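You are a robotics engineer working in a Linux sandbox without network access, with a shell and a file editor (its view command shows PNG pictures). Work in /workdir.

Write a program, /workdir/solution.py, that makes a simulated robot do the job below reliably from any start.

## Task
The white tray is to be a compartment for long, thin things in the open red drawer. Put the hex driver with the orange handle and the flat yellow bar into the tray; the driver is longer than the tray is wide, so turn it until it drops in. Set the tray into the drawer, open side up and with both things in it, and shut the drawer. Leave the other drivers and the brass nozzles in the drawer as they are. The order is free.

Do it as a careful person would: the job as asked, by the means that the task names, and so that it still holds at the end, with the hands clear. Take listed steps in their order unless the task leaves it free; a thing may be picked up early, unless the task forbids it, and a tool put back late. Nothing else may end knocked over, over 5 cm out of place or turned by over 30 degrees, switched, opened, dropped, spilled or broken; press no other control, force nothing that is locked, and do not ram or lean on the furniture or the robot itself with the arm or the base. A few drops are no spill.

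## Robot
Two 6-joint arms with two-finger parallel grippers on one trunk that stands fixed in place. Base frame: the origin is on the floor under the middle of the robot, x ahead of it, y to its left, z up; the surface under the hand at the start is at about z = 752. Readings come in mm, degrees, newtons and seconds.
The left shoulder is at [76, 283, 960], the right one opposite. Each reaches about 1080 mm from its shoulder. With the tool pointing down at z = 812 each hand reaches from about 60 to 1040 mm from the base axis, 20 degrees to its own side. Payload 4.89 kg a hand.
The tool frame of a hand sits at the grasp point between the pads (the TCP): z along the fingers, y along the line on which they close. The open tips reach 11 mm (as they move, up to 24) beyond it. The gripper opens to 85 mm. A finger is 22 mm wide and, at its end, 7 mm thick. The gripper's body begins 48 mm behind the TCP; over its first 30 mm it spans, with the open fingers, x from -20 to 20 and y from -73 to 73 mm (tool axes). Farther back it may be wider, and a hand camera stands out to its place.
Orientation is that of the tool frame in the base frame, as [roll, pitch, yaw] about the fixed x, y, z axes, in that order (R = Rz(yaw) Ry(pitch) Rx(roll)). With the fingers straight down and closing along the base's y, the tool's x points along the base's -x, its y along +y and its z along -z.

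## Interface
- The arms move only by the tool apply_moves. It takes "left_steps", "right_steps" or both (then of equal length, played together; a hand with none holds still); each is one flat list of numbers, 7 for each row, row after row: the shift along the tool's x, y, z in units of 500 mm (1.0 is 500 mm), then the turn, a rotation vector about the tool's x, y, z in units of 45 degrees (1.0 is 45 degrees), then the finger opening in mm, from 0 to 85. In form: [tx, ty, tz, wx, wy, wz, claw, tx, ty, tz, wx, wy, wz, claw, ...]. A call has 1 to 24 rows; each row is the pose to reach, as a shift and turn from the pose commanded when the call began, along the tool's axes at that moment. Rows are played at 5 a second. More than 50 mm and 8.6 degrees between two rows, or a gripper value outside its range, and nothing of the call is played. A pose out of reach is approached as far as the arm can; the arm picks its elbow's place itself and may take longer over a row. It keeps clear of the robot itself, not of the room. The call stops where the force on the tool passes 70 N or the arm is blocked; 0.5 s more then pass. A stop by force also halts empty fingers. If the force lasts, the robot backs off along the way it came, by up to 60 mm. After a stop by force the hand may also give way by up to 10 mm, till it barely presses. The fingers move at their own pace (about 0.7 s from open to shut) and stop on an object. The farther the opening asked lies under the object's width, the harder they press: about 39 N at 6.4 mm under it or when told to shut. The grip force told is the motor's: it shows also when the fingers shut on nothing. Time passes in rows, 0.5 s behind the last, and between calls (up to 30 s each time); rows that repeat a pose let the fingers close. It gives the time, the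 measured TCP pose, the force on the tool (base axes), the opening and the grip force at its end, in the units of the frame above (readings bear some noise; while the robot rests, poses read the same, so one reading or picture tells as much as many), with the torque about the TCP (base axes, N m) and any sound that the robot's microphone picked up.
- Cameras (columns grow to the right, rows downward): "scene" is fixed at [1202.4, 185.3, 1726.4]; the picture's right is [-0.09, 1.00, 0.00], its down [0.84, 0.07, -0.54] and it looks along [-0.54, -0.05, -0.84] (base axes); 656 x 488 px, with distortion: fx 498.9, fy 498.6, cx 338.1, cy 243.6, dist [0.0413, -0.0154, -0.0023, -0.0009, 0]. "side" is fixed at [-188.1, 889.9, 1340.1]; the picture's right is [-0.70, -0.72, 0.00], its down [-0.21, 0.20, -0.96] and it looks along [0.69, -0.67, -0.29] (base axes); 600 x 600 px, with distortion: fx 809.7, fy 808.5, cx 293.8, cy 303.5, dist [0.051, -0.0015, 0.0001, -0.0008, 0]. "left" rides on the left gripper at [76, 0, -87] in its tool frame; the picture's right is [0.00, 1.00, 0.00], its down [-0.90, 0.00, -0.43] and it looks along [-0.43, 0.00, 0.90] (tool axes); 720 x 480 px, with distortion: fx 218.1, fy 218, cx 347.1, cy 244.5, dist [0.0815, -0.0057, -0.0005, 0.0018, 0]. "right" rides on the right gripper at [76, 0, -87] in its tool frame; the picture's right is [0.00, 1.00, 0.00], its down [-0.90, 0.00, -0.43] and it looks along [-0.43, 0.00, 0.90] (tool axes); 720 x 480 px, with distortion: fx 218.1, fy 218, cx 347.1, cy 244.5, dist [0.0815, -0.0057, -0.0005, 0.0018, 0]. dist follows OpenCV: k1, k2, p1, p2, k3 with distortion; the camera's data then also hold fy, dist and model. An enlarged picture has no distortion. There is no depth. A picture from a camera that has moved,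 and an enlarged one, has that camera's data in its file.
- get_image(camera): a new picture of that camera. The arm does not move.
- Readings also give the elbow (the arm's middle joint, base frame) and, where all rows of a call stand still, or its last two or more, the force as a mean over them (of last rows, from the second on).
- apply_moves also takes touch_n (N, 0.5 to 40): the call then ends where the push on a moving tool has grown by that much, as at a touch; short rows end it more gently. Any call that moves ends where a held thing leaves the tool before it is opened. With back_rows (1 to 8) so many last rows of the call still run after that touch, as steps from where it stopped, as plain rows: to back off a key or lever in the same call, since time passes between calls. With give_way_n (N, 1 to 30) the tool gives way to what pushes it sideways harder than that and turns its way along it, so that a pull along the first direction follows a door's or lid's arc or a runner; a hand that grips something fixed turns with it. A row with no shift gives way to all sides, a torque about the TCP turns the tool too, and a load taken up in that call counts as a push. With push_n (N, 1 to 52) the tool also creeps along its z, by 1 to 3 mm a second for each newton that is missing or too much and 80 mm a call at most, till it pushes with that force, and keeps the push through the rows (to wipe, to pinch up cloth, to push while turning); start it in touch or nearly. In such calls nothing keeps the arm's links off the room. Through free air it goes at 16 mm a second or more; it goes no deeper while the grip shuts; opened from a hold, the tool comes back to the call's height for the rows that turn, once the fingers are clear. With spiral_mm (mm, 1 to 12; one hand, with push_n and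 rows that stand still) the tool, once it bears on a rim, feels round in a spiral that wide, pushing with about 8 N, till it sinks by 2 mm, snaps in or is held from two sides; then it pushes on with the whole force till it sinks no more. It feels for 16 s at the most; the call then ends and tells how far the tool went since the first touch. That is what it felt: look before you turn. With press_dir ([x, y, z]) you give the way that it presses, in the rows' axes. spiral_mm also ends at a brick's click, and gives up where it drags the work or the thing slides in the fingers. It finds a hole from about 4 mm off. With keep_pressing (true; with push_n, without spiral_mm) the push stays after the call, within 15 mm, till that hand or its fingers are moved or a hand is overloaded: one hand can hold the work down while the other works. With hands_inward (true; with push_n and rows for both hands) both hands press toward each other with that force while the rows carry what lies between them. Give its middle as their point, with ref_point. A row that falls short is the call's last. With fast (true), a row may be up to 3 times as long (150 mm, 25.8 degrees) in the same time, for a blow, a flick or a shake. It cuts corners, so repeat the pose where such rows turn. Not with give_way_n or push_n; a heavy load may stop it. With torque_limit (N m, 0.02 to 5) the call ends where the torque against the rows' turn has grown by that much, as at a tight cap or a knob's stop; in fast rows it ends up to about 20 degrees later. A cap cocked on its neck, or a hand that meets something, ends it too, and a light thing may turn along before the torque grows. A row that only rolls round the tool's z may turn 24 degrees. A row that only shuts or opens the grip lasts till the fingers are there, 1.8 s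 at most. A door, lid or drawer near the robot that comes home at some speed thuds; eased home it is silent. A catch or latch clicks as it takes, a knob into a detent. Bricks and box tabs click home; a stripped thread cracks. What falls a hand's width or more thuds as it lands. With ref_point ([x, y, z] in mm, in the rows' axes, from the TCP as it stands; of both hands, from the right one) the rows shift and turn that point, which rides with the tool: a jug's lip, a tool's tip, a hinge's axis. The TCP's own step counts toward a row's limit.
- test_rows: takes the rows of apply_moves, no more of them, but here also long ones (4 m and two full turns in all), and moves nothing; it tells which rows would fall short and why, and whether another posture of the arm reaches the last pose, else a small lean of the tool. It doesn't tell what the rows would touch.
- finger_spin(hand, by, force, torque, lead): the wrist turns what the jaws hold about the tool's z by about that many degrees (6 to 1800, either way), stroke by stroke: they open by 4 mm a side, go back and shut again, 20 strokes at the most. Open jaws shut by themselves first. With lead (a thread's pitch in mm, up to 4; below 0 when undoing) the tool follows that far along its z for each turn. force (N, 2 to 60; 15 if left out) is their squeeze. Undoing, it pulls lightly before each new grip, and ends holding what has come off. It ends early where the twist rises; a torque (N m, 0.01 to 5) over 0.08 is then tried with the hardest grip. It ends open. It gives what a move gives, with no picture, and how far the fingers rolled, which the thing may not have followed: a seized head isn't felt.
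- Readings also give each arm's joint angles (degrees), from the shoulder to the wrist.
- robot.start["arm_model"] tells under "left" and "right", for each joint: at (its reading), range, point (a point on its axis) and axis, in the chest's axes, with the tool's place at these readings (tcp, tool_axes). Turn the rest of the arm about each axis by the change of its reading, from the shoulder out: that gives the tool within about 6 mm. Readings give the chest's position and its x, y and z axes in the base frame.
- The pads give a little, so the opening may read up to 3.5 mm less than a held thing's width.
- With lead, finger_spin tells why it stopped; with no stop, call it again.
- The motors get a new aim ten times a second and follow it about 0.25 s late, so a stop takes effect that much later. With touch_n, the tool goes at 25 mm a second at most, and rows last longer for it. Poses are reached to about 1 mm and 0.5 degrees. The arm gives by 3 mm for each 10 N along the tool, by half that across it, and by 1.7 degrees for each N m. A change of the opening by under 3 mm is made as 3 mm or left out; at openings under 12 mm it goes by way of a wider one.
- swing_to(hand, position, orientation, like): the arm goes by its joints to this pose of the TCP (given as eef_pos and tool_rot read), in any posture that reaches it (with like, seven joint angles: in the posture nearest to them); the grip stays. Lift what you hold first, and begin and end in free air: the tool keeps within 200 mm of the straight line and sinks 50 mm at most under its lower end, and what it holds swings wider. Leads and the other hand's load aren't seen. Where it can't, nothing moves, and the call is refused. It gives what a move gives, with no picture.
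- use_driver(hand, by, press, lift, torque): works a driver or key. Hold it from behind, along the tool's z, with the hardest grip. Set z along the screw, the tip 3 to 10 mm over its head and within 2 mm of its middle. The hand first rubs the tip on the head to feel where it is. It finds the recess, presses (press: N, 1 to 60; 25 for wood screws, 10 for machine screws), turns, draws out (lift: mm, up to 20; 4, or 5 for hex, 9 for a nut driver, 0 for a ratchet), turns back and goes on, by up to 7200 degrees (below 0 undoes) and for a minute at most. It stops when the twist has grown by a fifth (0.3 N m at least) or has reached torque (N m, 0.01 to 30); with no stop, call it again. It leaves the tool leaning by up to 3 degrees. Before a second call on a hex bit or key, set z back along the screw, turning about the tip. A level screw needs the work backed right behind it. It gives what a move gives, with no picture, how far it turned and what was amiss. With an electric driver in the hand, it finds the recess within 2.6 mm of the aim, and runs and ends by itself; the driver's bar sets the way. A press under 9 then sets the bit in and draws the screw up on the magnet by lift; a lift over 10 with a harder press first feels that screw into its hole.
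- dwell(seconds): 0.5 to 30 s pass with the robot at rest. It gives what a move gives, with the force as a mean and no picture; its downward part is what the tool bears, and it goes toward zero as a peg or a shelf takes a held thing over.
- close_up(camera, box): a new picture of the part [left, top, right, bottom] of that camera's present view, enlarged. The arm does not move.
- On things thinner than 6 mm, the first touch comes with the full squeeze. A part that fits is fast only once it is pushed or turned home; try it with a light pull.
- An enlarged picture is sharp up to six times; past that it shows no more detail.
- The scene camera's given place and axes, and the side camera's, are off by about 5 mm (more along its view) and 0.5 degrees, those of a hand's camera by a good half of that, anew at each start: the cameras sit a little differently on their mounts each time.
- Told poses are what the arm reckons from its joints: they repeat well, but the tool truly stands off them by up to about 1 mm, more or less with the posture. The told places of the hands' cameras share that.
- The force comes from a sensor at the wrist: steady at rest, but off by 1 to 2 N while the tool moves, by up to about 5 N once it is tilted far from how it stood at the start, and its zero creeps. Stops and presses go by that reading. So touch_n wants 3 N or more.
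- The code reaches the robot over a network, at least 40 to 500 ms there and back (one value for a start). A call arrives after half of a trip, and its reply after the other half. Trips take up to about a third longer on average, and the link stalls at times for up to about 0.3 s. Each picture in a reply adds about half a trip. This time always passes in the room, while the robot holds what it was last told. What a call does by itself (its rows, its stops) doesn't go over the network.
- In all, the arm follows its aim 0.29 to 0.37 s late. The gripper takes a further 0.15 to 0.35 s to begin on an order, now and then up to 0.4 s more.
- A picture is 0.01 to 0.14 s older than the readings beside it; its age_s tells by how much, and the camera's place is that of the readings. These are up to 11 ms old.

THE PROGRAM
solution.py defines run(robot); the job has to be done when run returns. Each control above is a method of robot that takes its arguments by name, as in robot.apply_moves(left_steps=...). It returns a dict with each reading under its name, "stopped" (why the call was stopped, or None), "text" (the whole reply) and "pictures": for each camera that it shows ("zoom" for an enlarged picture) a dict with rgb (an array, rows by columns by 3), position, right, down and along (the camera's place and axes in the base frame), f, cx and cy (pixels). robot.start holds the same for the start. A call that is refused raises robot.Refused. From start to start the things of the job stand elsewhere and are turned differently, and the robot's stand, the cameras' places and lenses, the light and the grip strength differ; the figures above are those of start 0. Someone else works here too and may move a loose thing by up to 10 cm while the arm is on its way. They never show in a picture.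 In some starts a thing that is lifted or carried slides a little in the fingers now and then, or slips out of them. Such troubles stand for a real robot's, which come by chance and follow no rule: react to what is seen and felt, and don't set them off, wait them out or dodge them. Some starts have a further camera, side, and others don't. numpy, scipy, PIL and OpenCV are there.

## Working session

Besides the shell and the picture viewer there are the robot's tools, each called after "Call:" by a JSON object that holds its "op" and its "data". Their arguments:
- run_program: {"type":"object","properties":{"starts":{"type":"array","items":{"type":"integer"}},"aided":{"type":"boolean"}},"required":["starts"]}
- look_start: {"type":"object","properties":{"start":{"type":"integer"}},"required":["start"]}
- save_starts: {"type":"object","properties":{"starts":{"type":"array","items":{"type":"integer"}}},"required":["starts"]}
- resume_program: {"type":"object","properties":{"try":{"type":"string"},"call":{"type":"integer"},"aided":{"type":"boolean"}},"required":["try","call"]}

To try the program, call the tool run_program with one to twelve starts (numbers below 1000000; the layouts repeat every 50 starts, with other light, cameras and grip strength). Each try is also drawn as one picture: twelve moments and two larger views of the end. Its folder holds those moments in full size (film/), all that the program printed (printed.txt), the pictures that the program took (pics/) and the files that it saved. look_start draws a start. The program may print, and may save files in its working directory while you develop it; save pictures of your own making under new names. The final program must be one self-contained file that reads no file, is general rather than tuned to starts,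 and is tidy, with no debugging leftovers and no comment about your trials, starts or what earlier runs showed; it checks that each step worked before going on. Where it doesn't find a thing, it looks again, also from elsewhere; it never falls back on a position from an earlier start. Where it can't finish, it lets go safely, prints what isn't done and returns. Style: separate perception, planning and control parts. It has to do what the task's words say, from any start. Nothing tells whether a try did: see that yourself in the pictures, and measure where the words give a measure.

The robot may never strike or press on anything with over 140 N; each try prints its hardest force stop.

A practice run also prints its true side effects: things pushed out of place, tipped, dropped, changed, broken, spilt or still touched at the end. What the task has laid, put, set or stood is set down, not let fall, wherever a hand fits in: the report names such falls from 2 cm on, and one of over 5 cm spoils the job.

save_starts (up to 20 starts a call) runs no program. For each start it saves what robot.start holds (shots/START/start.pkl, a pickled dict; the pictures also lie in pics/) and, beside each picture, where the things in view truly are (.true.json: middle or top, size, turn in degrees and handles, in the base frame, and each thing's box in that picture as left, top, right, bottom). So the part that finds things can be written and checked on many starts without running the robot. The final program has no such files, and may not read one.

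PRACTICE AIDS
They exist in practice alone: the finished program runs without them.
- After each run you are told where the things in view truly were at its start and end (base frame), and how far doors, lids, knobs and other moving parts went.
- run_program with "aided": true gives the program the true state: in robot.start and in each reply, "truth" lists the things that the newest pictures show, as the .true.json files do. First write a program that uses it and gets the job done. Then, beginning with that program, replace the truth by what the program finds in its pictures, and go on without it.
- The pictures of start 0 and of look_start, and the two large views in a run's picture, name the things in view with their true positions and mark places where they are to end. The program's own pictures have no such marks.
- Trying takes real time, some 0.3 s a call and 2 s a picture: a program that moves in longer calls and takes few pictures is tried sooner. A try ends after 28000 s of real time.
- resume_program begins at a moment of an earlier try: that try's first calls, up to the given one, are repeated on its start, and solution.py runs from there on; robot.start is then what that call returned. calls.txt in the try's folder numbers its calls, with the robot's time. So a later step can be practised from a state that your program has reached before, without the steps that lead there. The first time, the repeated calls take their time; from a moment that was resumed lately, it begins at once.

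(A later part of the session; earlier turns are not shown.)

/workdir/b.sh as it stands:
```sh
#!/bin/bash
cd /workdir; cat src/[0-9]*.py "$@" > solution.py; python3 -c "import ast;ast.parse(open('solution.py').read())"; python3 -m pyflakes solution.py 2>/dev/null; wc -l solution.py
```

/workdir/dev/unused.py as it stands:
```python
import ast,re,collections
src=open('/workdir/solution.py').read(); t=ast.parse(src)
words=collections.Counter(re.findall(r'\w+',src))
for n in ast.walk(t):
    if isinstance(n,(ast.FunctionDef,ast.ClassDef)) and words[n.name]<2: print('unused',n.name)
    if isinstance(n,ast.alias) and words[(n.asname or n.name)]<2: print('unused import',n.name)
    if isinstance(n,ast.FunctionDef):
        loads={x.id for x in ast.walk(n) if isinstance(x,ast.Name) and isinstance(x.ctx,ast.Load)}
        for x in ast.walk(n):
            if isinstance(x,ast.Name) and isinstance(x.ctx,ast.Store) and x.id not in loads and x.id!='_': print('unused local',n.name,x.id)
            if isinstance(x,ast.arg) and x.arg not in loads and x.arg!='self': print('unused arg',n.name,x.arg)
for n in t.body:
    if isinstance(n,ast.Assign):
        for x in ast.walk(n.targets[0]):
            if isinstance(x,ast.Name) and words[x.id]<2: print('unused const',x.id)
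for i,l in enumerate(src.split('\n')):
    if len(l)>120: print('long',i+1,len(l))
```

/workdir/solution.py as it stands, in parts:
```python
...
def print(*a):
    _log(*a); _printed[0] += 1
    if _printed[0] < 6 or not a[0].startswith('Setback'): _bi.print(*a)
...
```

```bash
cd /workdir/runs; grep -h 'leant\|blocked' 027_*/log.txt | head; cut -c1-200 027_start93/log.txt | grep -v 'shift'; cat /tmp/fz_a.txt | cut -c1-170
```

```text
   #0 drawer (array([360.2, -36.5]), 44.98)
   #0 bench [568.9 172.1]
   #3 drawer (array([363. , -42.1]), 44.86)
   #3 drawer (array([361.5, -39. ]), 44.93)
   #3 bench [571.  170.1]
   contents [(77, 120, -33, 77, 10), (268, 115, -31, 77, 10), (170, -27, 134, 5, 5), (170, -80, 134, 6, 5), (170, -117, 134, 6, 5), (169, -171, 134, 6, 5), (169, -208, 134, 6, 6)]
   #5 search tray [664.3 363.9 911. ] yaw -160.8 tilt 0.0  ERR [0.  1.2 0. ] yaw 0.2 tt 0 sc 1.00 sh 0.98
   #6 settle tray [664.4 365.7 911. ] yaw -160.6 tilt 0.0  ERR [-0.6 -0.6  0. ] yaw 0.4 tt 0 sc 1.00 sh 1.00
   #6 search driver [487.2 372.6 910. ] yaw -124.4 tilt 0.0  ERR [-0.7 -0.2  0. ] yaw -0.4 tt 0 sc 0.95 sh 1.00
   #7 settle driver [487.2 372.4 910. ] yaw -124.3 tilt 0.0  ERR [-0.4 -0.   0. ] yaw -0.3 tt 0 sc 0.98 sh 1.00
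   #7 search bar none
   #9 search tray [663.9 366.5 911. ] yaw -160.7 tilt 0.0  ERR [-0.4 -1.4  0. ] yaw 0.3 tt 0 sc 1.00 sh 0.91
   #9 search driver [486.  373.6 910. ] yaw -124.7 tilt 0.0  ERR [-0.7 -1.7  0. ] yaw -0.7 tt 0 sc 1.00 sh 1.00
   #9 search bar none
   #10 search bar [1040.   458.1  905. ] yaw 148.2 tilt 0.0  ERR [-33.2   0.5   0. ] yaw 0.2 tt 0 sc 1.00 sh 0.54
   #13 search bar [1012.9  475.2  905. ] yaw 148.3 tilt 0.0  ERR [-1.2  0.2  0. ] yaw 0.3 tt 0 sc 0.98 sh 0.95
   #14 settle bar [1012.9  475.5  905. ] yaw 148.2 tilt 0.0  ERR [-1.  -0.1  0. ] yaw 0.2 tt 0 sc 0.99 sh 0.95
   clutter [(585, 554, 28, 27), (465, 505, 71, 40), (578, 452, 26, 22), (533, 358, 26, 15), (463, 297, 25, 18), (590, 268, 7, 7), (471, 108, 26, 13)]
MOVE #14 t30.8 left driver -> tray tilt 0 skew 0 cant 0 at [-24.   0.] open 37 bal 1 cost 0
   #16 settle driver [486.9 372.1 910. ] yaw -124.2 tilt 0.0  ERR [-0.  -0.2  0. ] yaw -0.2 tt 0 sc 0.96 sh 1.00
   #21 in hand driver [487.2 372.3 945.7] yaw -124.2 tilt 0.6  ERR [-0.4 -0.  -0.3] yaw -0.2 tt 0 moved [-0.7  0.1 -0.8]
   #23 in hand driver [671.4 349.6 947. ] yaw -160.6 tilt 0.5  ERR [-2.5  0.2 -3. ] yaw 0.4 tt 0 moved [-0.8  0.4 -1.9]
   #23 settle tray [664.5 365.1 911. ] yaw -160.6 tilt 0.0  ERR [-0.5  0.1  0. ] yaw 0.4 tt 0 sc 1.00 sh 0.70
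   #25 t53.8 left [691.4, 356.8, 929.2] F [-0.3, -1.2, 1.7] gap 19.3 ['stopped in row 3 (left hand): TOUCH']
   #25 lower True [ 0.1 -0.2 -2.2]
   #28 settle tray [664.3 365.2 911. ] yaw -160.6 tilt 0.0  ERR [-0.3 -0.1  0. ] yaw 0.4 tt 0 sc 1.00 sh 0.78
   #28 settle driver [668.7 348.7 913. ] yaw -160.7 tilt 0.0  ERR [-0.6  0.5  0. ] yaw 0.3 tt 0 sc 0.96 sh 1.00
MOVE #28 t57.2 left bar -> tray tilt 24 skew 0 cant 0 at [10.  0.] open 34 bal 1 cost 37
   #30 settle bar [1012.7  475.6  905. ] yaw 148.1 tilt 0.0  ERR [-0.8 -0.1  0. ] yaw 0.1 tt 0 sc 1.00 sh 0.97
   #35 in hand bar [1013.1  475.1  939.3] yaw 148.3 tilt 2.4  ERR [-1.4  0.2 -0.7] yaw 0.3 tt 2 moved [ 0.5  0.6 -1.5]
   #36 t71.7 left [919.6, 523.9, 1002.8] F [-0.7, -0.6, -1.1] gap 0.0 ['stopped in row 4 (left hand): the held thing left the tool; the commanded pose is now the measured one']
Setback: the left hand did not get through (stopped in row 4 (left hand): the held thing left the tool; the commanded pose is now the measured one).
   #41 search bar [986.7 493.6 905. ] yaw 146.9 tilt 0.0  ERR [ 2.8 -0.1  0. ] yaw -0.1 tt 0 sc 0.89 sh 1.00
   #42 settle bar [987.6 492.7 905. ] yaw 147.0 tilt 0.0  ERR [1.6 0.2 0. ] yaw -0.0 tt 0 sc 0.92 sh 1.00
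MOVE #42 t82.8 left bar -> tray tilt 24 skew 0 cant 0 at [-4.  0.] open 34 bal 1 cost 12
   #45 settle bar [990.5 490.6 905. ] yaw 147.0 tilt 0.0  ERR [-2.   0.3  0. ] yaw 0.0 tt 0 sc 1.00 sh 1.00
   #50 in hand bar [990.1 490.3 941.3] yaw 146.8 tilt 0.3  ERR [-1.8  0.8  0.3] yaw -0.2 tt 0 moved [ 0.5  0.5 -0.5]
   #52 in hand bar [657.5 387.2 943.2] yaw -160.2 tilt 0.3  ERR [-2.4  0.7 -0.8] yaw -0.2 tt 0 moved [-1.   0.3 -1.1]
   #52 settle tray [665.1 365.1 911. ] yaw -160.6 tilt 0.0  ERR [-1.1  0.2  0. ] yaw 0.4 tt 0 sc 0.91 sh 0.73
   #54 t110.7 left [650.7, 387.5, 931.5] F [-0.1, -0.7, 0.0] gap 16.0 ['stopped in row 3 (left hand): TOUCH']
   #54 lower True [ 0.5  0.2 -1.2]
   #57 settle tray [665.2 365.1 911. ] yaw -160.5 tilt 0.0  ERR [-1.2  0.3  0. ] yaw 0.5 tt 0 sc 0.99 sh 0.80
   #57 settle bar [656.  388.5 908. ] yaw -160.8 tilt 0.0  ERR [-1.7  1.1  0. ] yaw 0.2 tt 0 sc 1.00 sh 1.00
MOVE #57 t114.1 left tray -> drawer tilt 0 skew 0 cant 0 at [ 0. 58.] open 21 bal 1 cost 9
   #59 settle tray [665.5 364.7 911. ] yaw -160.6 tilt 0.0  ERR [-1.3  0.8  0. ] yaw 0.4 tt 0 sc 1.00 sh 0.80
   #59 settle driver [670.4 348.6 913. ] yaw -160.9 tilt 0.0  ERR [-2.1  1.1  0. ] yaw 0.1 tt 0 sc 0.96 sh 0.57
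   #59 settle bar [655.5 388.4 908. ] yaw -160.5 tilt 0.0  ERR [-1.2  1.1  0. ] yaw 0.5 tt 0 sc 1.00 sh 1.00
   #64 in hand tray [665.7 364.  945.9] yaw -160.9 tilt 0.2  ERR [-0.7  0.2 -1.1] yaw 0.1 tt 0 moved [ 0.   0.7 -1.3]
   #66 in hand tray [415.1 158.9 798.9] yaw 147.2 tilt 0.3  ERR [-1.5  0.4 -1.1] yaw 0.2 tt 0 moved [-1.   0.  -0.7]
   #68 t138.1 left [381.7, 110.7, 781.1] F [-0.1, -0.4, -0.8] gap 2.8 ['stopped in row 3 (left hand): TOUCH']
   #68 lower True [-0.1 -0.2 -1.6]
   #71 settle tray [414.  158.1 763. ] yaw 146.9 tilt 0.0  ERR [-1.9  1.1  0. ] yaw -0.1 tt 0 sc 0.99 sh 0.78
   #71 settle driver [403.5 144.8 765. ] yaw 146.8 tilt 0.0  ERR [-2.5  1.1  0. ] yaw -0.2 tt 0 sc 0.96 sh 0.58
   #71 settle bar [425.8 181.  760. ] yaw 146.7 tilt 0.0  ERR [-1.8  1.2  0. ] yaw 0.7 tt 0 sc 0.87 sh 1.00
   #79 t174.1 left [560.8, 159.0, 864.6] F [-0.8, -2.6, -1.5] gap 0.0 ['stopped in row 8 (left hand): TOUCH']
Done: both things lie in the tray, the tray is in the drawer, and the drawer is shut.
calls 81 time 180.1 cpu 25
30002 bench [555. 162.] driver [119. 221.] 101 bar [575. -26.] -64 tray [282.  94.] -21 load  OK cpu 10
   left driver tilt 0 skew 0 cant 0 at [-24.   0.] open 37 bal 1 cost 0 -> tray [266.  87.]
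   left bar tilt 35 skew 0 cant 0 at [5. 0.] open 34 bal 1 cost 25
   Setback: the bar cannot be taken as planned.
   left bar tilt 45 skew 0 cant 0 at [6. 0.] open 34 bal 1 cost 26 -> tray [307. 104.]
   left tray tilt 0 skew 0 cant 0 at [  0. -58.] open 21 bal 1 cost 8 -> drawer [-121.  103.]
30004 bench [ 579. -154.] driver [150. 204.] -44 bar [ 584. -120.] -133 tray [272. 127.] -57 load  FAILED cpu 3
   right driver tilt 0 skew 0 cant 0 at [-24.   0.] open 37 bal 1 cost 0 -> tray [275. 144.]
   FAIL no move
30006 bench [ 584. -171.] driver [113. 267.] 93 bar [509. -71.] 126 tray [220. 113.] 132 load  FAILED cpu 3
   right driver tilt 0 skew 0 cant 0 at [-24.   0.] open 37 bal 1 cost 1 -> tray [219.  96.]
   FAIL no move
30010 bench [ 542. -176.] driver [ 66. 166.] 4 bar [ 623. -100.] -15 tray [185.  34.] -36 load  FAILED cpu 3
   right driver tilt 0 skew 0 cant 0 at [-24.   0.] open 37 bal 1 cost 0 -> tray [182.  50.]
   FAIL no move
30012 bench [ 580. -145.] driver [ 81. 186.] 42 bar [ 584. -127.] -113 tray [247.  80.] 22 load  FAILED cpu 3
   right driver tilt 0 skew 0 cant 0 at [-24.   0.] open 37 bal 1 cost 0 -> tray [231.  87.]
   FAIL no move
30022 bench [ 586. -147.] driver [ 79. 181.] -34 bar [ 545. -136.] -140 tray [170.   4.] -123 load  FAILED cpu 3
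   right driver tilt 0 skew 0 cant 0 at [-24.   0.] open 37 bal 1 cost 0 -> tray [187.   8.]
   FAIL no move
30024 bench [ 551. -191.] driver [134. 208.] 97 bar [577. -95.] 65 tray [201. -12.] 95 load  FAILED cpu 3
   right driver tilt 0 skew 0 cant 0 at [-24.   0.] open 37 bal 1 cost 0 -> tray [211.  -1.]
   FAIL no move
30026 bench [559. 204.] driver [119. 174.] -64 bar [ 624. -110.] 95 tray [205.  54.] -53 load  FAILED cpu 3
   left driver tilt 0 skew 0 cant 0 at [-24.   0.] open 37 bal 1 cost 0 -> tray [188.  56.]
   FAIL no move
30028 bench [ 589. -135.] driver [ 89. 201.] 56 bar [ 546. -135.] 39 tray [272.  25.] -119 load  FAILED cpu 6
   right driver tilt 0 skew 0 cant 0 at [-24.   0.] open 37 bal 1 cost 0 -> tray [255.  21.]
   right tray tilt 0 skew 0 cant 0 at [  0. -58.] open 21 bal 1 cost 9 -> bench [260.  20.]
   FAIL no move
30030 bench [ 594. -190.] driver [ 76. 205.] -12 bar [ 578. -150.] 61 tray [187. 128.] -40 load  FAILED cpu 3
   right driver tilt 0 skew 0 cant 0 at [-24.   0.] open 37 bal 1 cost 0 -> tray [188. 111.]
   FAIL no move
30032 bench [ 571. -196.] driver [ 95. 224.] 50 bar [ 596. -117.] -166 tray [205.  26.] 38 load  FAILED cpu 3
   right driver tilt 0 skew 0 cant 0 at [-24.   0.] open 37 bal 1 cost 0 -> tray [222.  22.]
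   FAIL no move
30034 bench [ 595. -153.] driver [ 84. 200.] -125 bar [ 602. -109.] 120 tray [247.  88.] 20 load  FAILED cpu 2
   right driver tilt 0 skew 0 cant 0 at [-24.   0.] open 37 bal 1 cost 0 -> tray [232.  96.]
   FAIL no move
```

View /workdir/runs/027_start93/film.png

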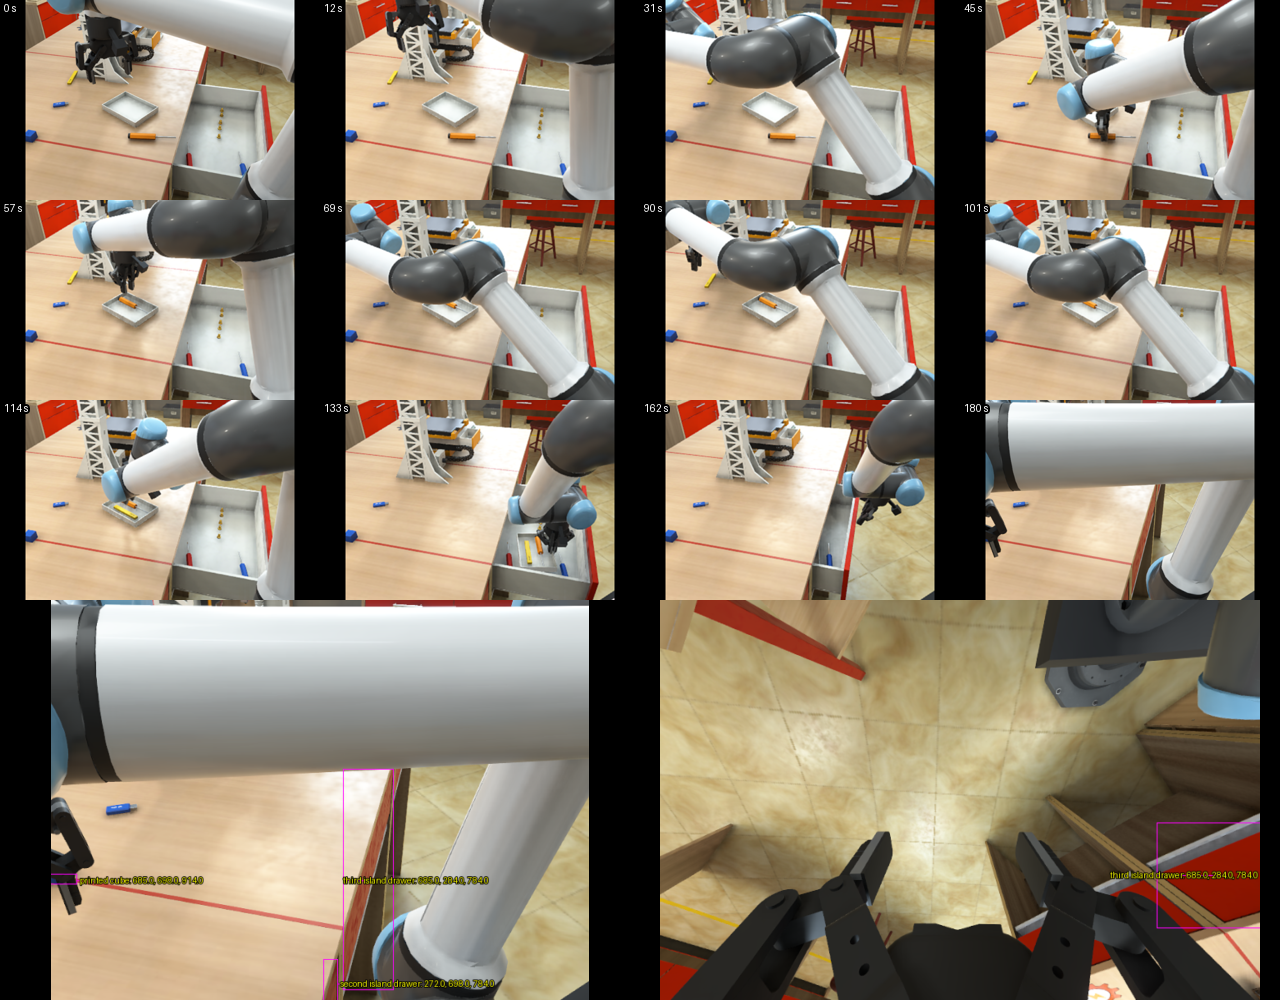

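```bash
cd /workdir/dev; export PYTHONPATH=.:$PYTHONPATH; nohup python fuzz.py 0:50 > /tmp/fz_b.txt 2>&1 & sleep 420; grep -A6 '^300[0-9][13579]' /tmp/fz_a.txt | grep -v '^--' | cut -c1-170 | awk '/^300[0-9][02468]/{p=0} /^300[0-9][13579]/{p=1} p'; tail -1 /tmp/fz_a.txt; cat /tmp/fz_b.txt | cut -c1-170
```

```text
30045 bench [ 576. -212.] driver [ 86. 230.] 49 bar [ 568. -107.] 73 tray [206.  76.] 132 load  FAILED cpu 3
   right driver tilt 0 skew 0 cant 0 at [-24.   0.] open 37 bal 1 cost 0 -> tray [206.  60.]
   FAIL no move
ok 44 of 60 cpu 8.8 moves [ 0 15  1 39  4  1]
```

```bash
cd /workdir/dev; export PYTHONPATH=.:$PYTHONPATH; nohup python fuzz.py 400:460 10100:10140 > /tmp/fz_a.txt 2>&1 & sleep 60; cat /tmp/fz_b.txt | cut -c1-170; cd /workdir; ./b.sh; cd dev; python unused.py; awk 'length>120' ../solution.py | head
```

```text
ok 50 of 50 cpu 8.5 moves [ 0  0  0 30 19  1]
2012 solution.py
```

Call:
{"op": "run_program", "data": {"starts": [1043,1114,1200,1305,1411,1517,1622,1728,1833,1939,2046,2102]}}

```text
start 1043: the program ran to its end; ended at 161 s after 69 calls; force stops 0; side effects: none; picture: runs/028_start1043/film.png
truly, at the start (base frame, mm): hex driver middle [487.0, 372.0, 910.0], turned -124.0 degrees; white sorting tray top [664.0, 365.0, 903.0], turned -161.0 degrees; test bar middle [1012.0, 476.0, 905.0], turned 148.0 degrees; sorting tray middle [664.0, 365.0, 911.0], turned -161.0 degrees; inside of the third island drawer top [514.0, 114.0, 752.0], turned -45.0 degrees; third island drawer middle [473.0, 72.0, 784.0], slid to 300.0 (shut 0.0, open 312.0); printed cube middle [685.0, 698.0, 914.0], turned 45.0 degrees; memory stick middle [827.0, 573.0, 905.0], turned 75.0 degrees; brass nozzle middle [501.0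, 62.0, 762.0], turned -52.0 degrees; brass nozzle middle [539.0, 25.0, 762.0], turned -31.0 degrees; brass nozzle middle [566.0, -3.0, 762.0], turned -39.0 degrees; printed cube middle [692.0, 790.0, 914.0], turned 70.0 degrees; brass nozzle middle [603.0, -43.0, 762.0], turned -59.0 degrees; brass nozzle middle [630.0, -68.0, 762.0], turned -32.0 degrees; hex driver middle [331.0, 101.0, 762.0], turned -33.0 degrees; gear board middle [543.0, 854.0, 913.0], turned 135.0 degrees
truly, at the end (base frame, mm): hex driver middle [604.0, 397.0, 765.0], turned 147.0 degrees; test bar middle [581.0, 362.0, 760.0], turned 147.0 degrees; sorting tray middle [597.0, 382.0, 763.0], turned 147.0 degrees; third island drawer middle [685.0, 284.0, 784.0], slid to -0.0 (shut 0.0, open 312.0); glue stick middle [311.0, 877.0, 948.0], turned 45.0 degrees; gear board middle [543.0, 854.0, 913.0], turned 135.0 degrees; test dowel middle [453.0, 1018.0, 985.0], turned 45.0 degrees; second island drawer middle [272.0, 698.0, 784.0], slid to 0.0 (shut 0.0, open 312.0); printed cube middle [685.0, 698.0, 914.0], turned 45.0 degrees; bored gear middle [593.0, 974.0, 904.0], turned 55.0 degrees; printed cube middle [692.0, 790.0, 914.0], turned 70.0 degrees; bored gear middle [656.0, 896.0, 904.0], turned 45.0 degrees
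truly, parts that move: third island drawer slides from 0 (shut) to 312 (open) mm: 300 at the start, -0 to 300 on the way, -0 at the end; white printer model dial turns from 0 (shut) to 60 (open) degrees: -0 at the start, -0 to -0 on the way, -0 at the end; white printer gantry slides from -100 (shut) to 10 (open) mm: -0 at the start, -0 to -0 on the way, -0 at the end; white printer print head slides from -90 (shut) to 90 (open) mm: 0 at the start, 0 to 0 on the way, 0 at the end; white printer bed carriage slides from -50 (shut) to 30 (open) mm: -0 at the start, -0 to -0 on the way, -0 at the end; third pull-out board slides from 0 (shut) to 300 (open) mm: 0 at the start, 0 to 0 on the way, 0 at the end; second island drawer slides from 0 (shut) to 312 (open) mm: 0 at the start, 0 to 0 on the way, 0 at the end
Done: both things lie in the tray, the tray is in the drawer, and the drawer is shut.

start 1114: the program ran to its end; ended at 293 s after 118 calls; force stops 0; side effects: none; picture: runs/028_start1114/film.png
truly, at the start (base frame, mm): hex driver middle [771.0, 233.0, 910.0], turned 9.0 degrees; white sorting tray top [871.0, 24.0, 903.0], turned 53.0 degrees; test bar middle [1025.0, 42.0, 905.0], turned 107.0 degrees; sorting tray middle [871.0, 24.0, 911.0], turned 53.0 degrees; inside of the third island drawer top [594.0, -33.0, 752.0], turned -90.0 degrees; third island drawer middle [536.0, -33.0, 784.0], slid to 300.0 (shut 0.0, open 312.0); hex driver middle [456.0, 87.0, 762.0], turned -78.0 degrees; hex driver middle [647.0, 82.0, 762.0], turned -77.0 degrees; brass nozzle middle [548.0, -60.0, 762.0], turned -97.0 degrees; brass nozzle middle [547.0, -207.0, 762.0], turned -104.0 degrees; brass nozzle middle [548.0, -243.0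, 762.0], turned -77.0 degrees; brass nozzle middle [548.0, -153.0, 762.0], turned -84.0 degrees
truly, at the end (base frame, mm): hex driver middle [837.0, 73.0, 765.0], turned 100.0 degrees; test bar middle [878.0, 86.0, 760.0], turned -79.0 degrees; sorting tray middle [854.0, 79.0, 763.0], turned 101.0 degrees; third island drawer middle [836.0, -33.0, 784.0], slid to -0.0 (shut 0.0, open 312.0)
truly, parts that move: third island drawer slides from 0 (shut) to 312 (open) mm: 300 at the start, -0 to 300 on the way, -0 at the end; white printer print head slides from -90 (shut) to 90 (open) mm: 0 at the start, 0 to 0 on the way, 0 at the end; white printer gantry slides from -100 (shut) to 10 (open) mm: -0 at the start, -0 to -0 on the way, -0 at the end; white printer model dial turns from 0 (shut) to 60 (open) degrees: -0 at the start, -0 to -0 on the way, -0 at the end; white printer bed carriage slides from -50 (shut) to 30 (open) mm: -0 at the start, -0 to -0 on the way, -0 at the end; second island drawer slides from 0 (shut) to 312 (open) mm: 0 at the start, 0 to 0 on the way, 0 at the end; third pull-out board slides from 0 (shut) to 300 (open) mm: 0 at the start, 0 to 0 on the way, 0 at the end; second pull-out board slides from 0 (shut) to 300 (open) mm: 0 at the start, 0 to 0 on the way, 0 at the end
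Setback: the right hand did not get through (stopped in row 9 (right hand): the held thing left the tool; the commanded pose is now the measured one).
Done: both things lie in the tray, the tray is in the drawer, and the drawer is shut.

start 1200: the program ran to its end; ended at 192 s after 89 calls; force stops 0; side effects: none; picture: runs/028_start1200/film.png
truly, at the start (base frame, mm): hex driver middle [1020.0, 121.0, 910.0], turned 95.0 degrees; white sorting tray top [859.0, 187.0, 903.0], turned -91.0 degrees; test bar middle [748.0, 88.0, 905.0], turned 90.0 degrees; sorting tray middle [859.0, 187.0, 911.0], turned -91.0 degrees; inside of the third island drawer top [594.0, 17.0, 752.0], turned -90.0 degrees; third island drawer middle [536.0, 17.0, 784.0], slid to 300.0 (shut 0.0, open 312.0); brass nozzle middle [547.0, -157.0, 762.0], turned -104.0 degrees; brass nozzle middle [548.0, -103.0, 762.0], turned -84.0 degrees; brass nozzle middle [548.0, -193.0, 762.0], turned -77.0 degrees; brass nozzle middle [549.0, -64.0, 762.0], turned -76.0 degrees; brass nozzle middle [548.0, -10.0, 762.0], turned -97.0 degrees; hex driver middle [647.0, 132.0, 762.0], turned -77.0 degrees; hex driver middle [456.0, 137.0, 762.0], turned -78.0 degrees
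truly, at the end (base frame, mm): hex driver middle [869.0, 131.0, 765.0], turned 102.0 degrees; test bar middle [827.0, 122.0, 760.0], turned 102.0 degrees; sorting tray middle [852.0, 128.0, 763.0], turned -78.0 degrees; third island drawer middle [836.0, 17.0, 784.0], slid to -0.0 (shut 0.0, open 312.0)
truly, parts that move: third island drawer slides from 0 (shut) to 312 (open) mm: 300 at the start, -0 to 300 on the way, -0 at the end; white printer print head slides from -90 (shut) to 90 (open) mm: 0 at the start, 0 to 0 on the way, 0 at the end; white printer gantry slides from -100 (shut) to 10 (open) mm: -0 at the start, -0 to -0 on the way, -0 at the end; white printer model dial turns from 0 (shut) to 60 (open) degrees: -0 at the start, -0 to -0 on the way, -0 at the end; white printer bed carriage slides from -50 (shut) to 30 (open) mm: -0 at the start, -0 to -0 on the way, -0 at the end; third pull-out board slides from 0 (shut) to 300 (open) mm: 0 at the start, 0 to 0 on the way, 0 at the end; second island drawer slides from 0 (shut) to 312 (open) mm: 0 at the start, 0 to 0 on the way, 0 at the end; second pull-out board slides from 0 (shut) to 300 (open) mm: 0 at the start, 0 to 0 on the way, 0 at the end
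Setback: the driver cannot be seen where expected.
Done: both things lie in the tray, the tray is in the drawer, and the drawer is shut.

start 1305: the program ran to its end; ended at 206 s after 86 calls; force stops 0; side effects: none; picture: runs/028_start1305/film.png
truly, at the start (base frame, mm): hex driver middle [738.0, 225.0, 910.0], turned -171.0 degrees; white sorting tray top [927.0, 27.0, 903.0], turned -146.0 degrees; test bar middle [837.0, -429.0, 905.0], turned 32.0 degrees; sorting tray middle [927.0, 27.0, 911.0], turned -146.0 degrees; inside of the third island drawer top [594.0, -83.0, 752.0], turned -90.0 degrees; third island drawer middle [536.0, -83.0, 784.0], slid to 300.0 (shut 0.0, open 312.0); brass nozzle middle [548.0, -203.0, 762.0], turned -84.0 degrees; brass nozzle middle [547.0, -257.0, 762.0], turned -104.0 degrees; brass nozzle middle [549.0, -164.0, 762.0], turned -76.0 degrees; brass nozzle middle [548.0, -293.0, 762.0], turned -77.0 degrees; brass nozzle middle [548.0, -110.0, 762.0], turned -97.0 degrees; hex driver middle [456.0, 37.0, 762.0], turned -78.0 degrees
truly, at the end (base frame, mm): hex driver middle [837.0, 15.0, 765.0], turned -78.0 degrees; test bar middle [878.0, 22.0, 760.0], turned 101.0 degrees; sorting tray middle [853.0, 21.0, 763.0], turned -78.0 degrees; third island drawer middle [836.0, -83.0, 784.0], slid to -0.0 (shut 0.0, open 312.0)
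truly, parts that move: third island drawer slides from 0 (shut) to 312 (open) mm: 300 at the start, -0 to 300 on the way, -0 at the end; white printer model dial turns from 0 (shut) to 60 (open) degrees: -0 at the start, -0 to -0 on the way, -0 at the end; white printer print head slides from -90 (shut) to 90 (open) mm: 0 at the start, 0 to 0 on the way, 0 at the end; white printer gantry slides from -100 (shut) to 10 (open) mm: -0 at the start, -0 to -0 on the way, -0 at the end; white printer bed carriage slides from -50 (shut) to 30 (open) mm: -0 at the start, -0 to -0 on the way, -0 at the end; second island drawer slides from 0 (shut) to 312 (open) mm: 0 at the start, 0 to 0 on the way, 0 at the end; second pull-out board slides from 0 (shut) to 300 (open) mm: 0 at the start, 0 to 0 on the way, 0 at the end; third pull-out board slides from 0 (shut) to 300 (open) mm: 0 at the start, 0 to 0 on the way, 0 at the end
Setback: the right hand did not get through (stopped in row 11 (right hand): the held thing left the tool; the commanded pose is now the measured one).
Done: both things lie in the tray, the tray is in the drawer, and the drawer is shut.

start 1411: the program ran to its end; ended at 218 s after 99 calls; force stops 0; side effects: none; picture: runs/028_start1411/film.png
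truly, at the start (base frame, mm): hex driver middle [857.0, 376.0, 910.0], turned -52.0 degrees; white sorting tray top [1001.0, 72.0, 903.0], turned -86.0 degrees; test bar middle [812.0, -88.0, 905.0], turned 160.0 degrees; sorting tray middle [1001.0, 72.0, 911.0], turned -86.0 degrees; inside of the third island drawer top [594.0, -33.0, 752.0], turned -90.0 degrees; third island drawer middle [536.0, -33.0, 784.0], slid to 300.0 (shut 0.0, open 312.0); brass nozzle middle [548.0, -153.0, 762.0], turned -84.0 degrees; brass nozzle middle [547.0, -207.0, 762.0], turned -104.0 degrees; brass nozzle middle [549.0, -114.0, 762.0], turned -76.0 degrees; brass nozzle middle [548.0, -243.0, 762.0], turned -77.0 degrees; brass nozzle middle [548.0, -60.0, 762.0], turned -97.0 degrees; hex driver middle [647.0, 82.0, 762.0], turned -77.0 degrees
truly, at the end (base frame, mm): hex driver middle [836.0, 66.0, 765.0], turned -78.0 degrees; test bar middle [877.0, 75.0, 760.0], turned 102.0 degrees; sorting tray middle [853.0, 69.0, 763.0], turned -78.0 degrees; third island drawer middle [836.0, -33.0, 784.0], slid to -0.0 (shut 0.0, open 312.0)
truly, parts that move: third island drawer slides from 0 (shut) to 312 (open) mm: 300 at the start, -0 to 300 on the way, -0 at the end; white printer print head slides from -90 (shut) to 90 (open) mm: 0 at the start, 0 to 0 on the way, 0 at the end; white printer gantry slides from -100 (shut) to 10 (open) mm: -0 at the start, -0 to -0 on the way, -0 at the end; white printer model dial turns from 0 (shut) to 60 (open) degrees: -0 at the start, -0 to -0 on the way, -0 at the end; white printer bed carriage slides from -50 (shut) to 30 (open) mm: -0 at the start, -0 to -0 on the way, -0 at the end; third pull-out board slides from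 0 (shut) to 300 (open) mm: 0 at the start, 0 to 0 on the way, 0 at the end; second island drawer slides from 0 (shut) to 312 (open) mm: 0 at the start, 0 to 0 on the way, 0 at the end; second pull-out board slides from 0 (shut) to 300 (open) mm: 0 at the start, 0 to 0 on the way, 0 at the end
Setback: the left hand did not get through (stopped in row 4 (left hand): the held thing left the tool; the commanded pose is now the measured one).
Done: both things lie in the tray, the tray is in the drawer, and the drawer is shut.

start 1517: the program ran to its end; ended at 228 s after 104 calls; force stops 0; side effects: none; picture: runs/028_start1517/film.png
truly, at the start (base frame, mm): hex driver middle [944.0, 99.0, 910.0], turned -66.0 degrees; white sorting tray top [748.0, 62.0, 903.0], turned 164.0 degrees; test bar middle [774.0, -301.0, 905.0], turned -21.0 degrees; sorting tray middle [748.0, 62.0, 911.0], turned 164.0 degrees; inside of the third island drawer top [544.0, -33.0, 752.0], turned -90.0 degrees; third island drawer middle [486.0, -33.0, 784.0], slid to 300.0 (shut 0.0, open 312.0); brass nozzle middle [498.0, -243.0, 762.0], turned -77.0 degrees; brass nozzle middle [497.0, -207.0, 762.0], turned -104.0 degrees; brass nozzle middle [498.0, -153.0, 762.0], turned -84.0 degrees; brass nozzle middle [499.0, -114.0, 762.0], turned -76.0 degrees; hex driver middle [597.0, 82.0, 762.0], turned -77.0 degrees
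truly, at the end (base frame, mm): hex driver middle [813.0, 89.0, 765.0], turned -76.0 degrees; test bar middle [770.0, 83.0, 760.0], turned -78.0 degrees; sorting tray middle [798.0, 87.0, 763.0], turned 102.0 degrees; third island drawer middle [786.0, -33.0, 784.0], slid to -0.0 (shut 0.0, open 312.0)
truly, parts that move: third island drawer slides from 0 (shut) to 312 (open) mm: 300 at the start, -0 to 300 on the way, -0 at the end; white printer print head slides from -90 (shut) to 90 (open) mm: 0 at the start, 0 to 0 on the way, 0 at the end; white printer gantry slides from -100 (shut) to 10 (open) mm: -0 at the start, -0 to -0 on the way, -0 at the end; white printer model dial turns from 0 (shut) to 60 (open) degrees: -0 at the start, -0 to -0 on the way, -0 at the end; white printer bed carriage slides from -50 (shut) to 30 (open) mm: -0 at the start, -0 to -0 on the way, -0 at the end; third pull-out board slides from 0 (shut) to 300 (open) mm: 0 at the start, 0 to 0 on the way, 0 at the end; white printer home button slides from 0 (shut) to 3 (open) mm: -0 at the start, -0 to -0 on the way, -0 at the end; fourth island drawer slides from 0 (shut) to 312 (open) mm: 0 at the start, 0 to 0 on the way, 0 at the end
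Setback: the left hand did not get through (stopped in row 4 (left hand): the held thing left the tool; the commanded pose is now the measured one).
Setback: the left hand did not get through (stopped in row 4 (left hand): the held thing left the tool; the commanded pose is now the measured one).
Done: both things lie in the tray, the tray is in the drawer, and the drawer is shut.

start 1622: the program ran to its end; ended at 201 s after 100 calls; force stops 0; side effects: none; picture: runs/028_start1622/film.png
truly, at the start (base frame, mm): hex driver middle [815.0, 152.0, 910.0], turned -5.0 degrees; white sorting tray top [914.0, -36.0, 903.0], turned 53.0 degrees; test bar middle [778.0, -197.0, 905.0], turned -135.0 degrees; sorting tray middle [914.0, -36.0, 911.0], turned 53.0 degrees; inside of the third island drawer top [544.0, -83.0, 752.0], turned -90.0 degrees; third island drawer middle [486.0, -83.0, 784.0], slid to 300.0 (shut 0.0, open 312.0); brass nozzle middle [497.0, -257.0, 762.0], turned -104.0 degrees; brass nozzle middle [498.0, -293.0, 762.0], turned -77.0 degrees; brass nozzle middle [498.0, -203.0, 762.0], turned -84.0 degrees; brass nozzle middle [499.0, -164.0, 762.0], turned -76.0 degrees; hex driver middle [597.0, 32.0, 762.0], turned -77.0 degrees
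truly, at the end (base frame, mm): hex driver middle [803.0, 34.0, 765.0], turned 97.0 degrees; test bar middle [768.0, 27.0, 760.0], turned -85.0 degrees; sorting tray middle [799.0, 35.0, 763.0], turned 102.0 degrees; third island drawer middle [786.0, -83.0, 784.0], slid to -0.0 (shut 0.0, open 312.0)
truly, parts that move: third island drawer slides from 0 (shut) to 312 (open) mm: 300 at the start, -0 to 300 on the way, -0 at the end; white printer gantry slides from -100 (shut) to 10 (open) mm: -0 at the start, -0 to -0 on the way, -0 at the end; white printer bed carriage slides from -50 (shut) to 30 (open) mm: -0 at the start, -0 to -0 on the way, -0 at the end; white printer model dial turns from 0 (shut) to 60 (open) degrees: -0 at the start, -0 to -0 on the way, -0 at the end; third pull-out board slides from 0 (shut) to 300 (open) mm: 0 at the start, 0 to 0 on the way, 0 at the end; second island drawer slides from 0 (shut) to 312 (open) mm: 0 at the start, 0 to 0 on the way, 0 at the end; second pull-out board slides from 0 (shut) to 300 (open) mm: 0 at the start, 0 to 0 on the way, 0 at the end
Setback: the right hand did not get through (stopped in row 4 (right hand): the held thing left the tool; the commanded pose is now the measured one).
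Setback: the right hand did not get through (stopped in row 8 (right hand): the held thing left the tool; the commanded pose is now the measured one).
Done: both things lie in the tray, the tray is in the drawer, and the drawer is shut.

start 1728: the program ran to its end; ended at 218 s after 91 calls; force stops 0; side effects: none; picture: runs/028_start1728/film.png
truly, at the start (base frame, mm): hex driver middle [727.0, 206.0, 910.0], turned 119.0 degrees; white sorting tray top [937.0, -151.0, 903.0], turned 16.0 degrees; test bar middle [725.0, -209.0, 905.0], turned 109.0 degrees; sorting tray middle [937.0, -151.0, 911.0], turned 16.0 degrees; inside of the third island drawer top [494.0, -133.0, 752.0], turned -90.0 degrees; third island drawer middle [436.0, -133.0, 784.0], slid to 300.0 (shut 0.0, open 312.0); white printer model dial middle [915.0, -375.0, 940.0], turned to -0.0 degrees (shut 0.0, open 60.0); hex driver middle [547.0, -18.0, 762.0], turned -77.0 degrees; brass nozzle middle [448.0, -343.0, 762.0], turned -77.0 degrees; brass nozzle middle [447.0, -307.0, 762.0], turned -104.0 degrees; hex driver middle [356.0, -13.0, 762.0], turned -78.0 degrees; brass nozzle middle [448.0, -253.0, 762.0], turned -84.0 degrees
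truly, at the end (base frame, mm): hex driver middle [739.0, -34.0, 765.0], turned 102.0 degrees; test bar middle [781.0, -25.0, 760.0], turned -79.0 degrees; sorting tray middle [755.0, -26.0, 763.0], turned 102.0 degrees; third island drawer middle [736.0, -133.0, 784.0], slid to -0.0 (shut 0.0, open 312.0)
truly, parts that move: third island drawer slides from 0 (shut) to 312 (open) mm: 300 at the start, -0 to 300 on the way, -0 at the end; white printer model dial turns from 0 (shut) to 60 (open) degrees: -0 at the start, -0 to -0 on the way, -0 at the end; white printer bed carriage slides from -50 (shut) to 30 (open) mm: -0 at the start, -0 to -0 on the way, -0 at the end; white printer print head slides from -90 (shut) to 90 (open) mm: 0 at the start, 0 to 0 on the way, 0 at the end; white printer gantry slides from -100 (shut) to 10 (open) mm: -0 at the start, -0 to -0 on the way, -0 at the end; third pull-out board slides from 0 (shut) to 300 (open) mm: 0 at the start, 0 to 0 on the way, 0 at the end; second island drawer slides from 0 (shut) to 312 (open) mm: 0 at the start, 0 to 0 on the way, 0 at the end; second pull-out board slides from 0 (shut) to 300 (open) mm: 0 at the start, 0 to 0 on the way, 0 at the end
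Setback: the fingers missed the bar.
Done: both things lie in the tray, the tray is in the drawer, and the drawer is shut.

start 1833: the program ran to its end; ended at 220 s after 89 calls; force stops 0; side effects: none; picture: runs/028_start1833/film.png
truly, at the start (base frame, mm): hex driver middle [850.0, 224.0, 910.0], turned 37.0 degrees; white sorting tray top [973.0, -10.0, 903.0], turned 168.0 degrees; test bar middle [789.0, -142.0, 905.0], turned 63.0 degrees; sorting tray middle [973.0, -10.0, 911.0], turned 168.0 degrees; inside of the third island drawer top [594.0, -33.0, 752.0], turned -90.0 degrees; third island drawer middle [536.0, -33.0, 784.0], slid to 300.0 (shut 0.0, open 312.0); brass nozzle middle [548.0, -243.0, 762.0], turned -77.0 degrees; brass nozzle middle [547.0, -207.0, 762.0], turned -104.0 degrees; brass nozzle middle [548.0, -153.0, 762.0], turned -84.0 degrees; brass nozzle middle [549.0, -114.0, 762.0], turned -76.0 degrees; hex driver middle [456.0, 87.0, 762.0], turned -78.0 degrees
truly, at the end (base frame, mm): hex driver middle [835.0, 67.0, 765.0], turned 101.0 degrees; test bar middle [879.0, 59.0, 760.0], turned -80.0 degrees; sorting tray middle [852.0, 71.0, 763.0], turned -78.0 degrees; third island drawer middle [836.0, -33.0, 784.0], slid to -0.0 (shut 0.0, open 312.0)
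truly, parts that move: third island drawer slides from 0 (shut) to 312 (open) mm: 300 at the start, -0 to 300 on the way, -0 at the end; white printer model dial turns from 0 (shut) to 60 (open) degrees: -0 at the start, -0 to -0 on the way, -0 at the end; white printer print head slides from -90 (shut) to 90 (open) mm: 0 at the start, 0 to 0 on the way, 0 at the end; white printer gantry slides from -100 (shut) to 10 (open) mm: -0 at the start, -0 to -0 on the way, -0 at the end; white printer bed carriage slides from -50 (shut) to 30 (open) mm: -0 at the start, -0 to -0 on the way, -0 at the end; third pull-out board slides from 0 (shut) to 300 (open) mm: 0 at the start, 0 to 0 on the way, 0 at the end; second island drawer slides from 0 (shut) to 312 (open) mm: 0 at the start, 0 to 0 on the way, 0 at the end
Done: both things lie in the tray, the tray is in the drawer, and the drawer is shut.

start 1939: the program ran to its end; ended at 157 s after 67 calls; force stops 0; side effects: none; picture: runs/028_start1939/film.png
truly, at the start (base frame, mm): hex driver middle [787.0, 216.0, 910.0], turned -82.0 degrees; white sorting tray top [905.0, -58.0, 903.0], turned -151.0 degrees; test bar middle [746.0, -514.0, 905.0], turned 142.0 degrees; sorting tray middle [905.0, -58.0, 911.0], turned -151.0 degrees; inside of the third island drawer top [544.0, -83.0, 752.0], turned -90.0 degrees; third island drawer middle [486.0, -83.0, 784.0], slid to 300.0 (shut 0.0, open 312.0); brass nozzle middle [498.0, -293.0, 762.0], turned -77.0 degrees; hex driver middle [597.0, 32.0, 762.0], turned -77.0 degrees; brass nozzle middle [497.0, -257.0, 762.0], turned -104.0 degrees; brass nozzle middle [498.0, -203.0, 762.0], turned -84.0 degrees; hex driver middle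 [406.0, 37.0, 762.0], turned -78.0 degrees; brass nozzle middle [499.0, -164.0, 762.0], turned -76.0 degrees; brass nozzle middle [498.0, -110.0, 762.0], turned -97.0 degrees; printed cube middle [930.0, 106.0, 914.0], turned 0.0 degrees
truly, at the end (base frame, mm): hex driver middle [819.0, 22.0, 765.0], turned -78.0 degrees; test bar middle [776.0, 13.0, 760.0], turned -77.0 degrees; sorting tray middle [801.0, 21.0, 763.0], turned -78.0 degrees; third island drawer middle [786.0, -83.0, 784.0], slid to -0.0 (shut 0.0, open 312.0)
truly, parts that move: third island drawer slides from 0 (shut) to 312 (open) mm: 300 at the start, -0 to 300 on the way, -0 at the end; white printer print head slides from -90 (shut) to 90 (open) mm: 0 at the start, 0 to 0 on the way, 0 at the end; white printer gantry slides from -100 (shut) to 10 (open) mm: -0 at the start, -0 to -0 on the way, -0 at the end; white printer model dial turns from 0 (shut) to 60 (open) degrees: -0 at the start, -0 to -0 on the way, -0 at the end; white printer bed carriage slides from -50 (shut) to 30 (open) mm: -0 at the start, -0 to -0 on the way, -0 at the end; third pull-out board slides from 0 (shut) to 300 (open) mm: 0 at the start, 0 to 0 on the way, 0 at the end; second island drawer slides from 0 (shut) to 312 (open) mm: 0 at the start, 0 to 0 on the way, 0 at the end; second pull-out board slides from 0 (shut) to 300 (open) mm: 0 at the start, 0 to 0 on the way, 0 at the end
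Setback: the driver cannot be taken as planned.
Done: both things lie in the tray, the tray is in the drawer, and the drawer is shut.

start 2046: the program ran to its end; ended at 194 s after 80 calls; force stops 0; side effects: none; picture: runs/028_start2046/film.png
truly, at the start (base frame, mm): hex driver middle [898.0, 178.0, 910.0], turned 106.0 degrees; white sorting tray top [912.0, -4.0, 903.0], turned -154.0 degrees; test bar middle [957.0, -282.0, 905.0], turned 137.0 degrees; sorting tray middle [912.0, -4.0, 911.0], turned -154.0 degrees; inside of the third island drawer top [594.0, -33.0, 752.0], turned -90.0 degrees; third island drawer middle [536.0, -33.0, 784.0], slid to 300.0 (shut 0.0, open 312.0); brass nozzle middle [548.0, -243.0, 762.0], turned -77.0 degrees; brass nozzle middle [547.0, -207.0, 762.0], turned -104.0 degrees; brass nozzle middle [548.0, -153.0, 762.0], turned -84.0 degrees; brass nozzle middle [549.0, -114.0, 762.0], turned -76.0 degrees
truly, at the end (base frame, mm): hex driver middle [836.0, 68.0, 765.0], turned -78.0 degrees; test bar middle [880.0, 61.0, 760.0], turned -79.0 degrees; sorting tray middle [853.0, 74.0, 763.0], turned -78.0 degrees; third island drawer middle [836.0, -33.0, 784.0], slid to -0.0 (shut 0.0, open 312.0)
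truly, parts that move: third island drawer slides from 0 (shut) to 312 (open) mm: 300 at the start, -0 to 300 on the way, -0 at the end; white printer print head slides from -90 (shut) to 90 (open) mm: 0 at the start, 0 to 0 on the way, 0 at the end; white printer gantry slides from -100 (shut) to 10 (open) mm: -0 at the start, -0 to -0 on the way, -0 at the end; white printer model dial turns from 0 (shut) to 60 (open) degrees: -0 at the start, -0 to -0 on the way, -0 at the end; white printer bed carriage slides from -50 (shut) to 30 (open) mm: -0 at the start, -0 to -0 on the way, -0 at the end; third pull-out board slides from 0 (shut) to 300 (open) mm: 0 at the start, 0 to 0 on the way, 0 at the end; second island drawer slides from 0 (shut) to 312 (open) mm: 0 at the start, 0 to 0 on the way, 0 at the end; white printer home button slides from 0 (shut) to 3 (open) mm: -0 at the start, -0 to -0 on the way, -0 at the end
Setback: the fingers missed the bar.
Done: both things lie in the tray, the tray is in the drawer, and the drawer is shut.

start 2102: the program ran to its end; ended at 239 s after 116 calls; force stops 0; side effects: none; picture: runs/028_start2102/film.png
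truly, at the start (base frame, mm): hex driver middle [841.0, 134.0, 910.0], turned -16.0 degrees; white sorting tray top [803.0, -8.0, 903.0], turned 172.0 degrees; test bar middle [824.0, -269.0, 905.0], turned -159.0 degrees; sorting tray middle [803.0, -8.0, 911.0], turned 172.0 degrees; inside of the third island drawer top [544.0, -33.0, 752.0], turned -90.0 degrees; third island drawer middle [486.0, -33.0, 784.0], slid to 300.0 (shut 0.0, open 312.0); white printer model dial middle [965.0, -275.0, 940.0], turned to -0.0 degrees (shut 0.0, open 60.0); white printer gantry middle [1008.0, -425.0, 1232.0], slid to -0.0 (shut -100.0, open 10.0); brass nozzle middle [498.0, -243.0, 762.0], turned -77.0 degrees; white printer print head middle [1005.0, -425.0, 1249.0], slid to 0.0 (shut -90.0, open 90.0); brass nozzle middle [497.0, -207.0, 762.0], turned -104.0 degrees; white printer build plate middle [1023.0, -425.0, 1057.0], turned -90.0 degrees; white printer bed carriage middle [1023.0, -425.0, 1021.0], slid to -0.0 (shut -50.0, open 30.0); brass nozzle middle [498.0, -153.0, 762.0], turned -84.0 degrees; brass nozzle middle [499.0, -114.0, 762.0], turned -76.0 degrees; white printer home button middle [905.0, -623.0, 939.0], slid to -0.0 (shut 0.0, open 3.0)
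truly, at the end (base frame, mm): hex driver middle [810.0, 99.0, 765.0], turned -83.0 degrees; test bar middle [759.0, 96.0, 760.0], turned 101.0 degrees; sorting tray middle [798.0, 98.0, 763.0], turned 102.0 degrees; third island drawer middle [786.0, -33.0, 784.0], slid to -0.0 (shut 0.0, open 312.0)
truly, parts that move: third island drawer slides from 0 (shut) to 312 (open) mm: 300 at the start, -0 to 300 on the way, -0 at the end; white printer model dial turns from 0 (shut) to 60 (open) degrees: -0 at the start, -0 to -0 on the way, -0 at the end; white printer gantry slides from -100 (shut) to 10 (open) mm: -0 at the start, -0 to -0 on the way, -0 at the end; white printer print head slides from -90 (shut) to 90 (open) mm: 0 at the start, 0 to 0 on the way, 0 at the end; white printer bed carriage slides from -50 (shut) to 30 (open) mm: -0 at the start, -0 to -0 on the way, -0 at the end; white printer home button slides from 0 (shut) to 3 (open) mm: -0 at the start, -0 to -0 on the way, -0 at the end; third pull-out board slides from 0 (shut) to 300 (open) mm: 0 at the start, 0 to 0 on the way, 0 at the end; second island drawer slides from 0 (shut) to 312 (open) mm: 0 at the start, 0 to 0 on the way, 0 at the end
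Setback: the right hand did not get through (stopped in row 4 (right hand): the held thing left the tool; the commanded pose is now the measured one).
Setback: the left hand did not get through (stopped in row 5 (left hand): the held thing left the tool; the commanded pose is now the measured one).
Done: both things lie in the tray, the tray is in the drawer, and the drawer is shut.
```

```bash
cd /workdir; cp solution.py dev/final_v2.py; cat > dev/chk.py <<'E'
import numpy as np, sys
# start: driver(x,y,z,yaw), bar, tray
R={1043:((604,397,765,147),(581,362,760,147),(597,382,763,147)),
1114:((837,73,765,100),(878,86,760,-79),(854,79,763,101)),
1200:((869,131,765,102),(827,122,760,102),(852,128,763,-78)),
1305:((837,15,765,-78),(878,22,760,101),(853,21,763,-78)),
1411:((836,66,765,-78),(877,75,760,102),(853,69,763,-78)),
1517:((813,89,765,-76),(770,83,760,-78),(798,87,763,102)),
1622:((803,34,765,97),(768,27,760,-85),(799,35,763,102)),
1728:((739,-34,765,102),(781,-25,760,-79),(755,-26,763,102)),
1833:((835,67,765,101),(879,59,760,-80),(852,71,763,-78)),
1939:((819,22,765,-78),(776,13,760,-77),(801,21,763,-78)),
2046:((836,68,765,-78),(880,61,760,-79),(853,74,763,-78)),
2102:((810,99,765,-83),(759,96,760,101),(798,98,763,102))}
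def rot(a): a=np.radians(a); return np.array([[np.cos(a),-np.sin(a)],[np.sin(a),np.cos(a)]])
for s,(d,b,t) in R.items():
    o=[]
    for th,pts in ((d,[(-77,10),(-77,-10),(11,10),(11,-10),(77,2),(77,-2)]),(b,[(x,y) for x in (-55,55) for y in (-8,8)])):
        p=(np.array(pts)@rot(th[3]).T+th[:2]-np.array(t[:2]))@rot(t[3]); o.append(round(float((np.array([82,57])-abs(p)).min()),1))
    print(s,'least gap to the walls: driver, bar',o)
E
python dev/chk.py; cat /tmp/fz_a.txt | cut -c1-170
```

```text
1043 least gap to the walls: driver, bar [2.7, 23.5]
1114 least gap to the walls: driver, bar [2.2, 24.1]
1200 least gap to the walls: driver, bar [4.4, 23.3]
1305 least gap to the walls: driver, bar [2.5, 22.6]
1411 least gap to the walls: driver, bar [4.4, 24.3]
1517 least gap to the walls: driver, bar [3.8, 20.8]
1622 least gap to the walls: driver, bar [2.6, 10.4]
1728 least gap to the walls: driver, bar [0.5, 22.4]
1833 least gap to the walls: driver, bar [4.5, 9.4]
1939 least gap to the walls: driver, bar [2.2, 21.9]
2046 least gap to the walls: driver, bar [2.7, 8.5]
2102 least gap to the walls: driver, bar [3.6, 9.5]
```

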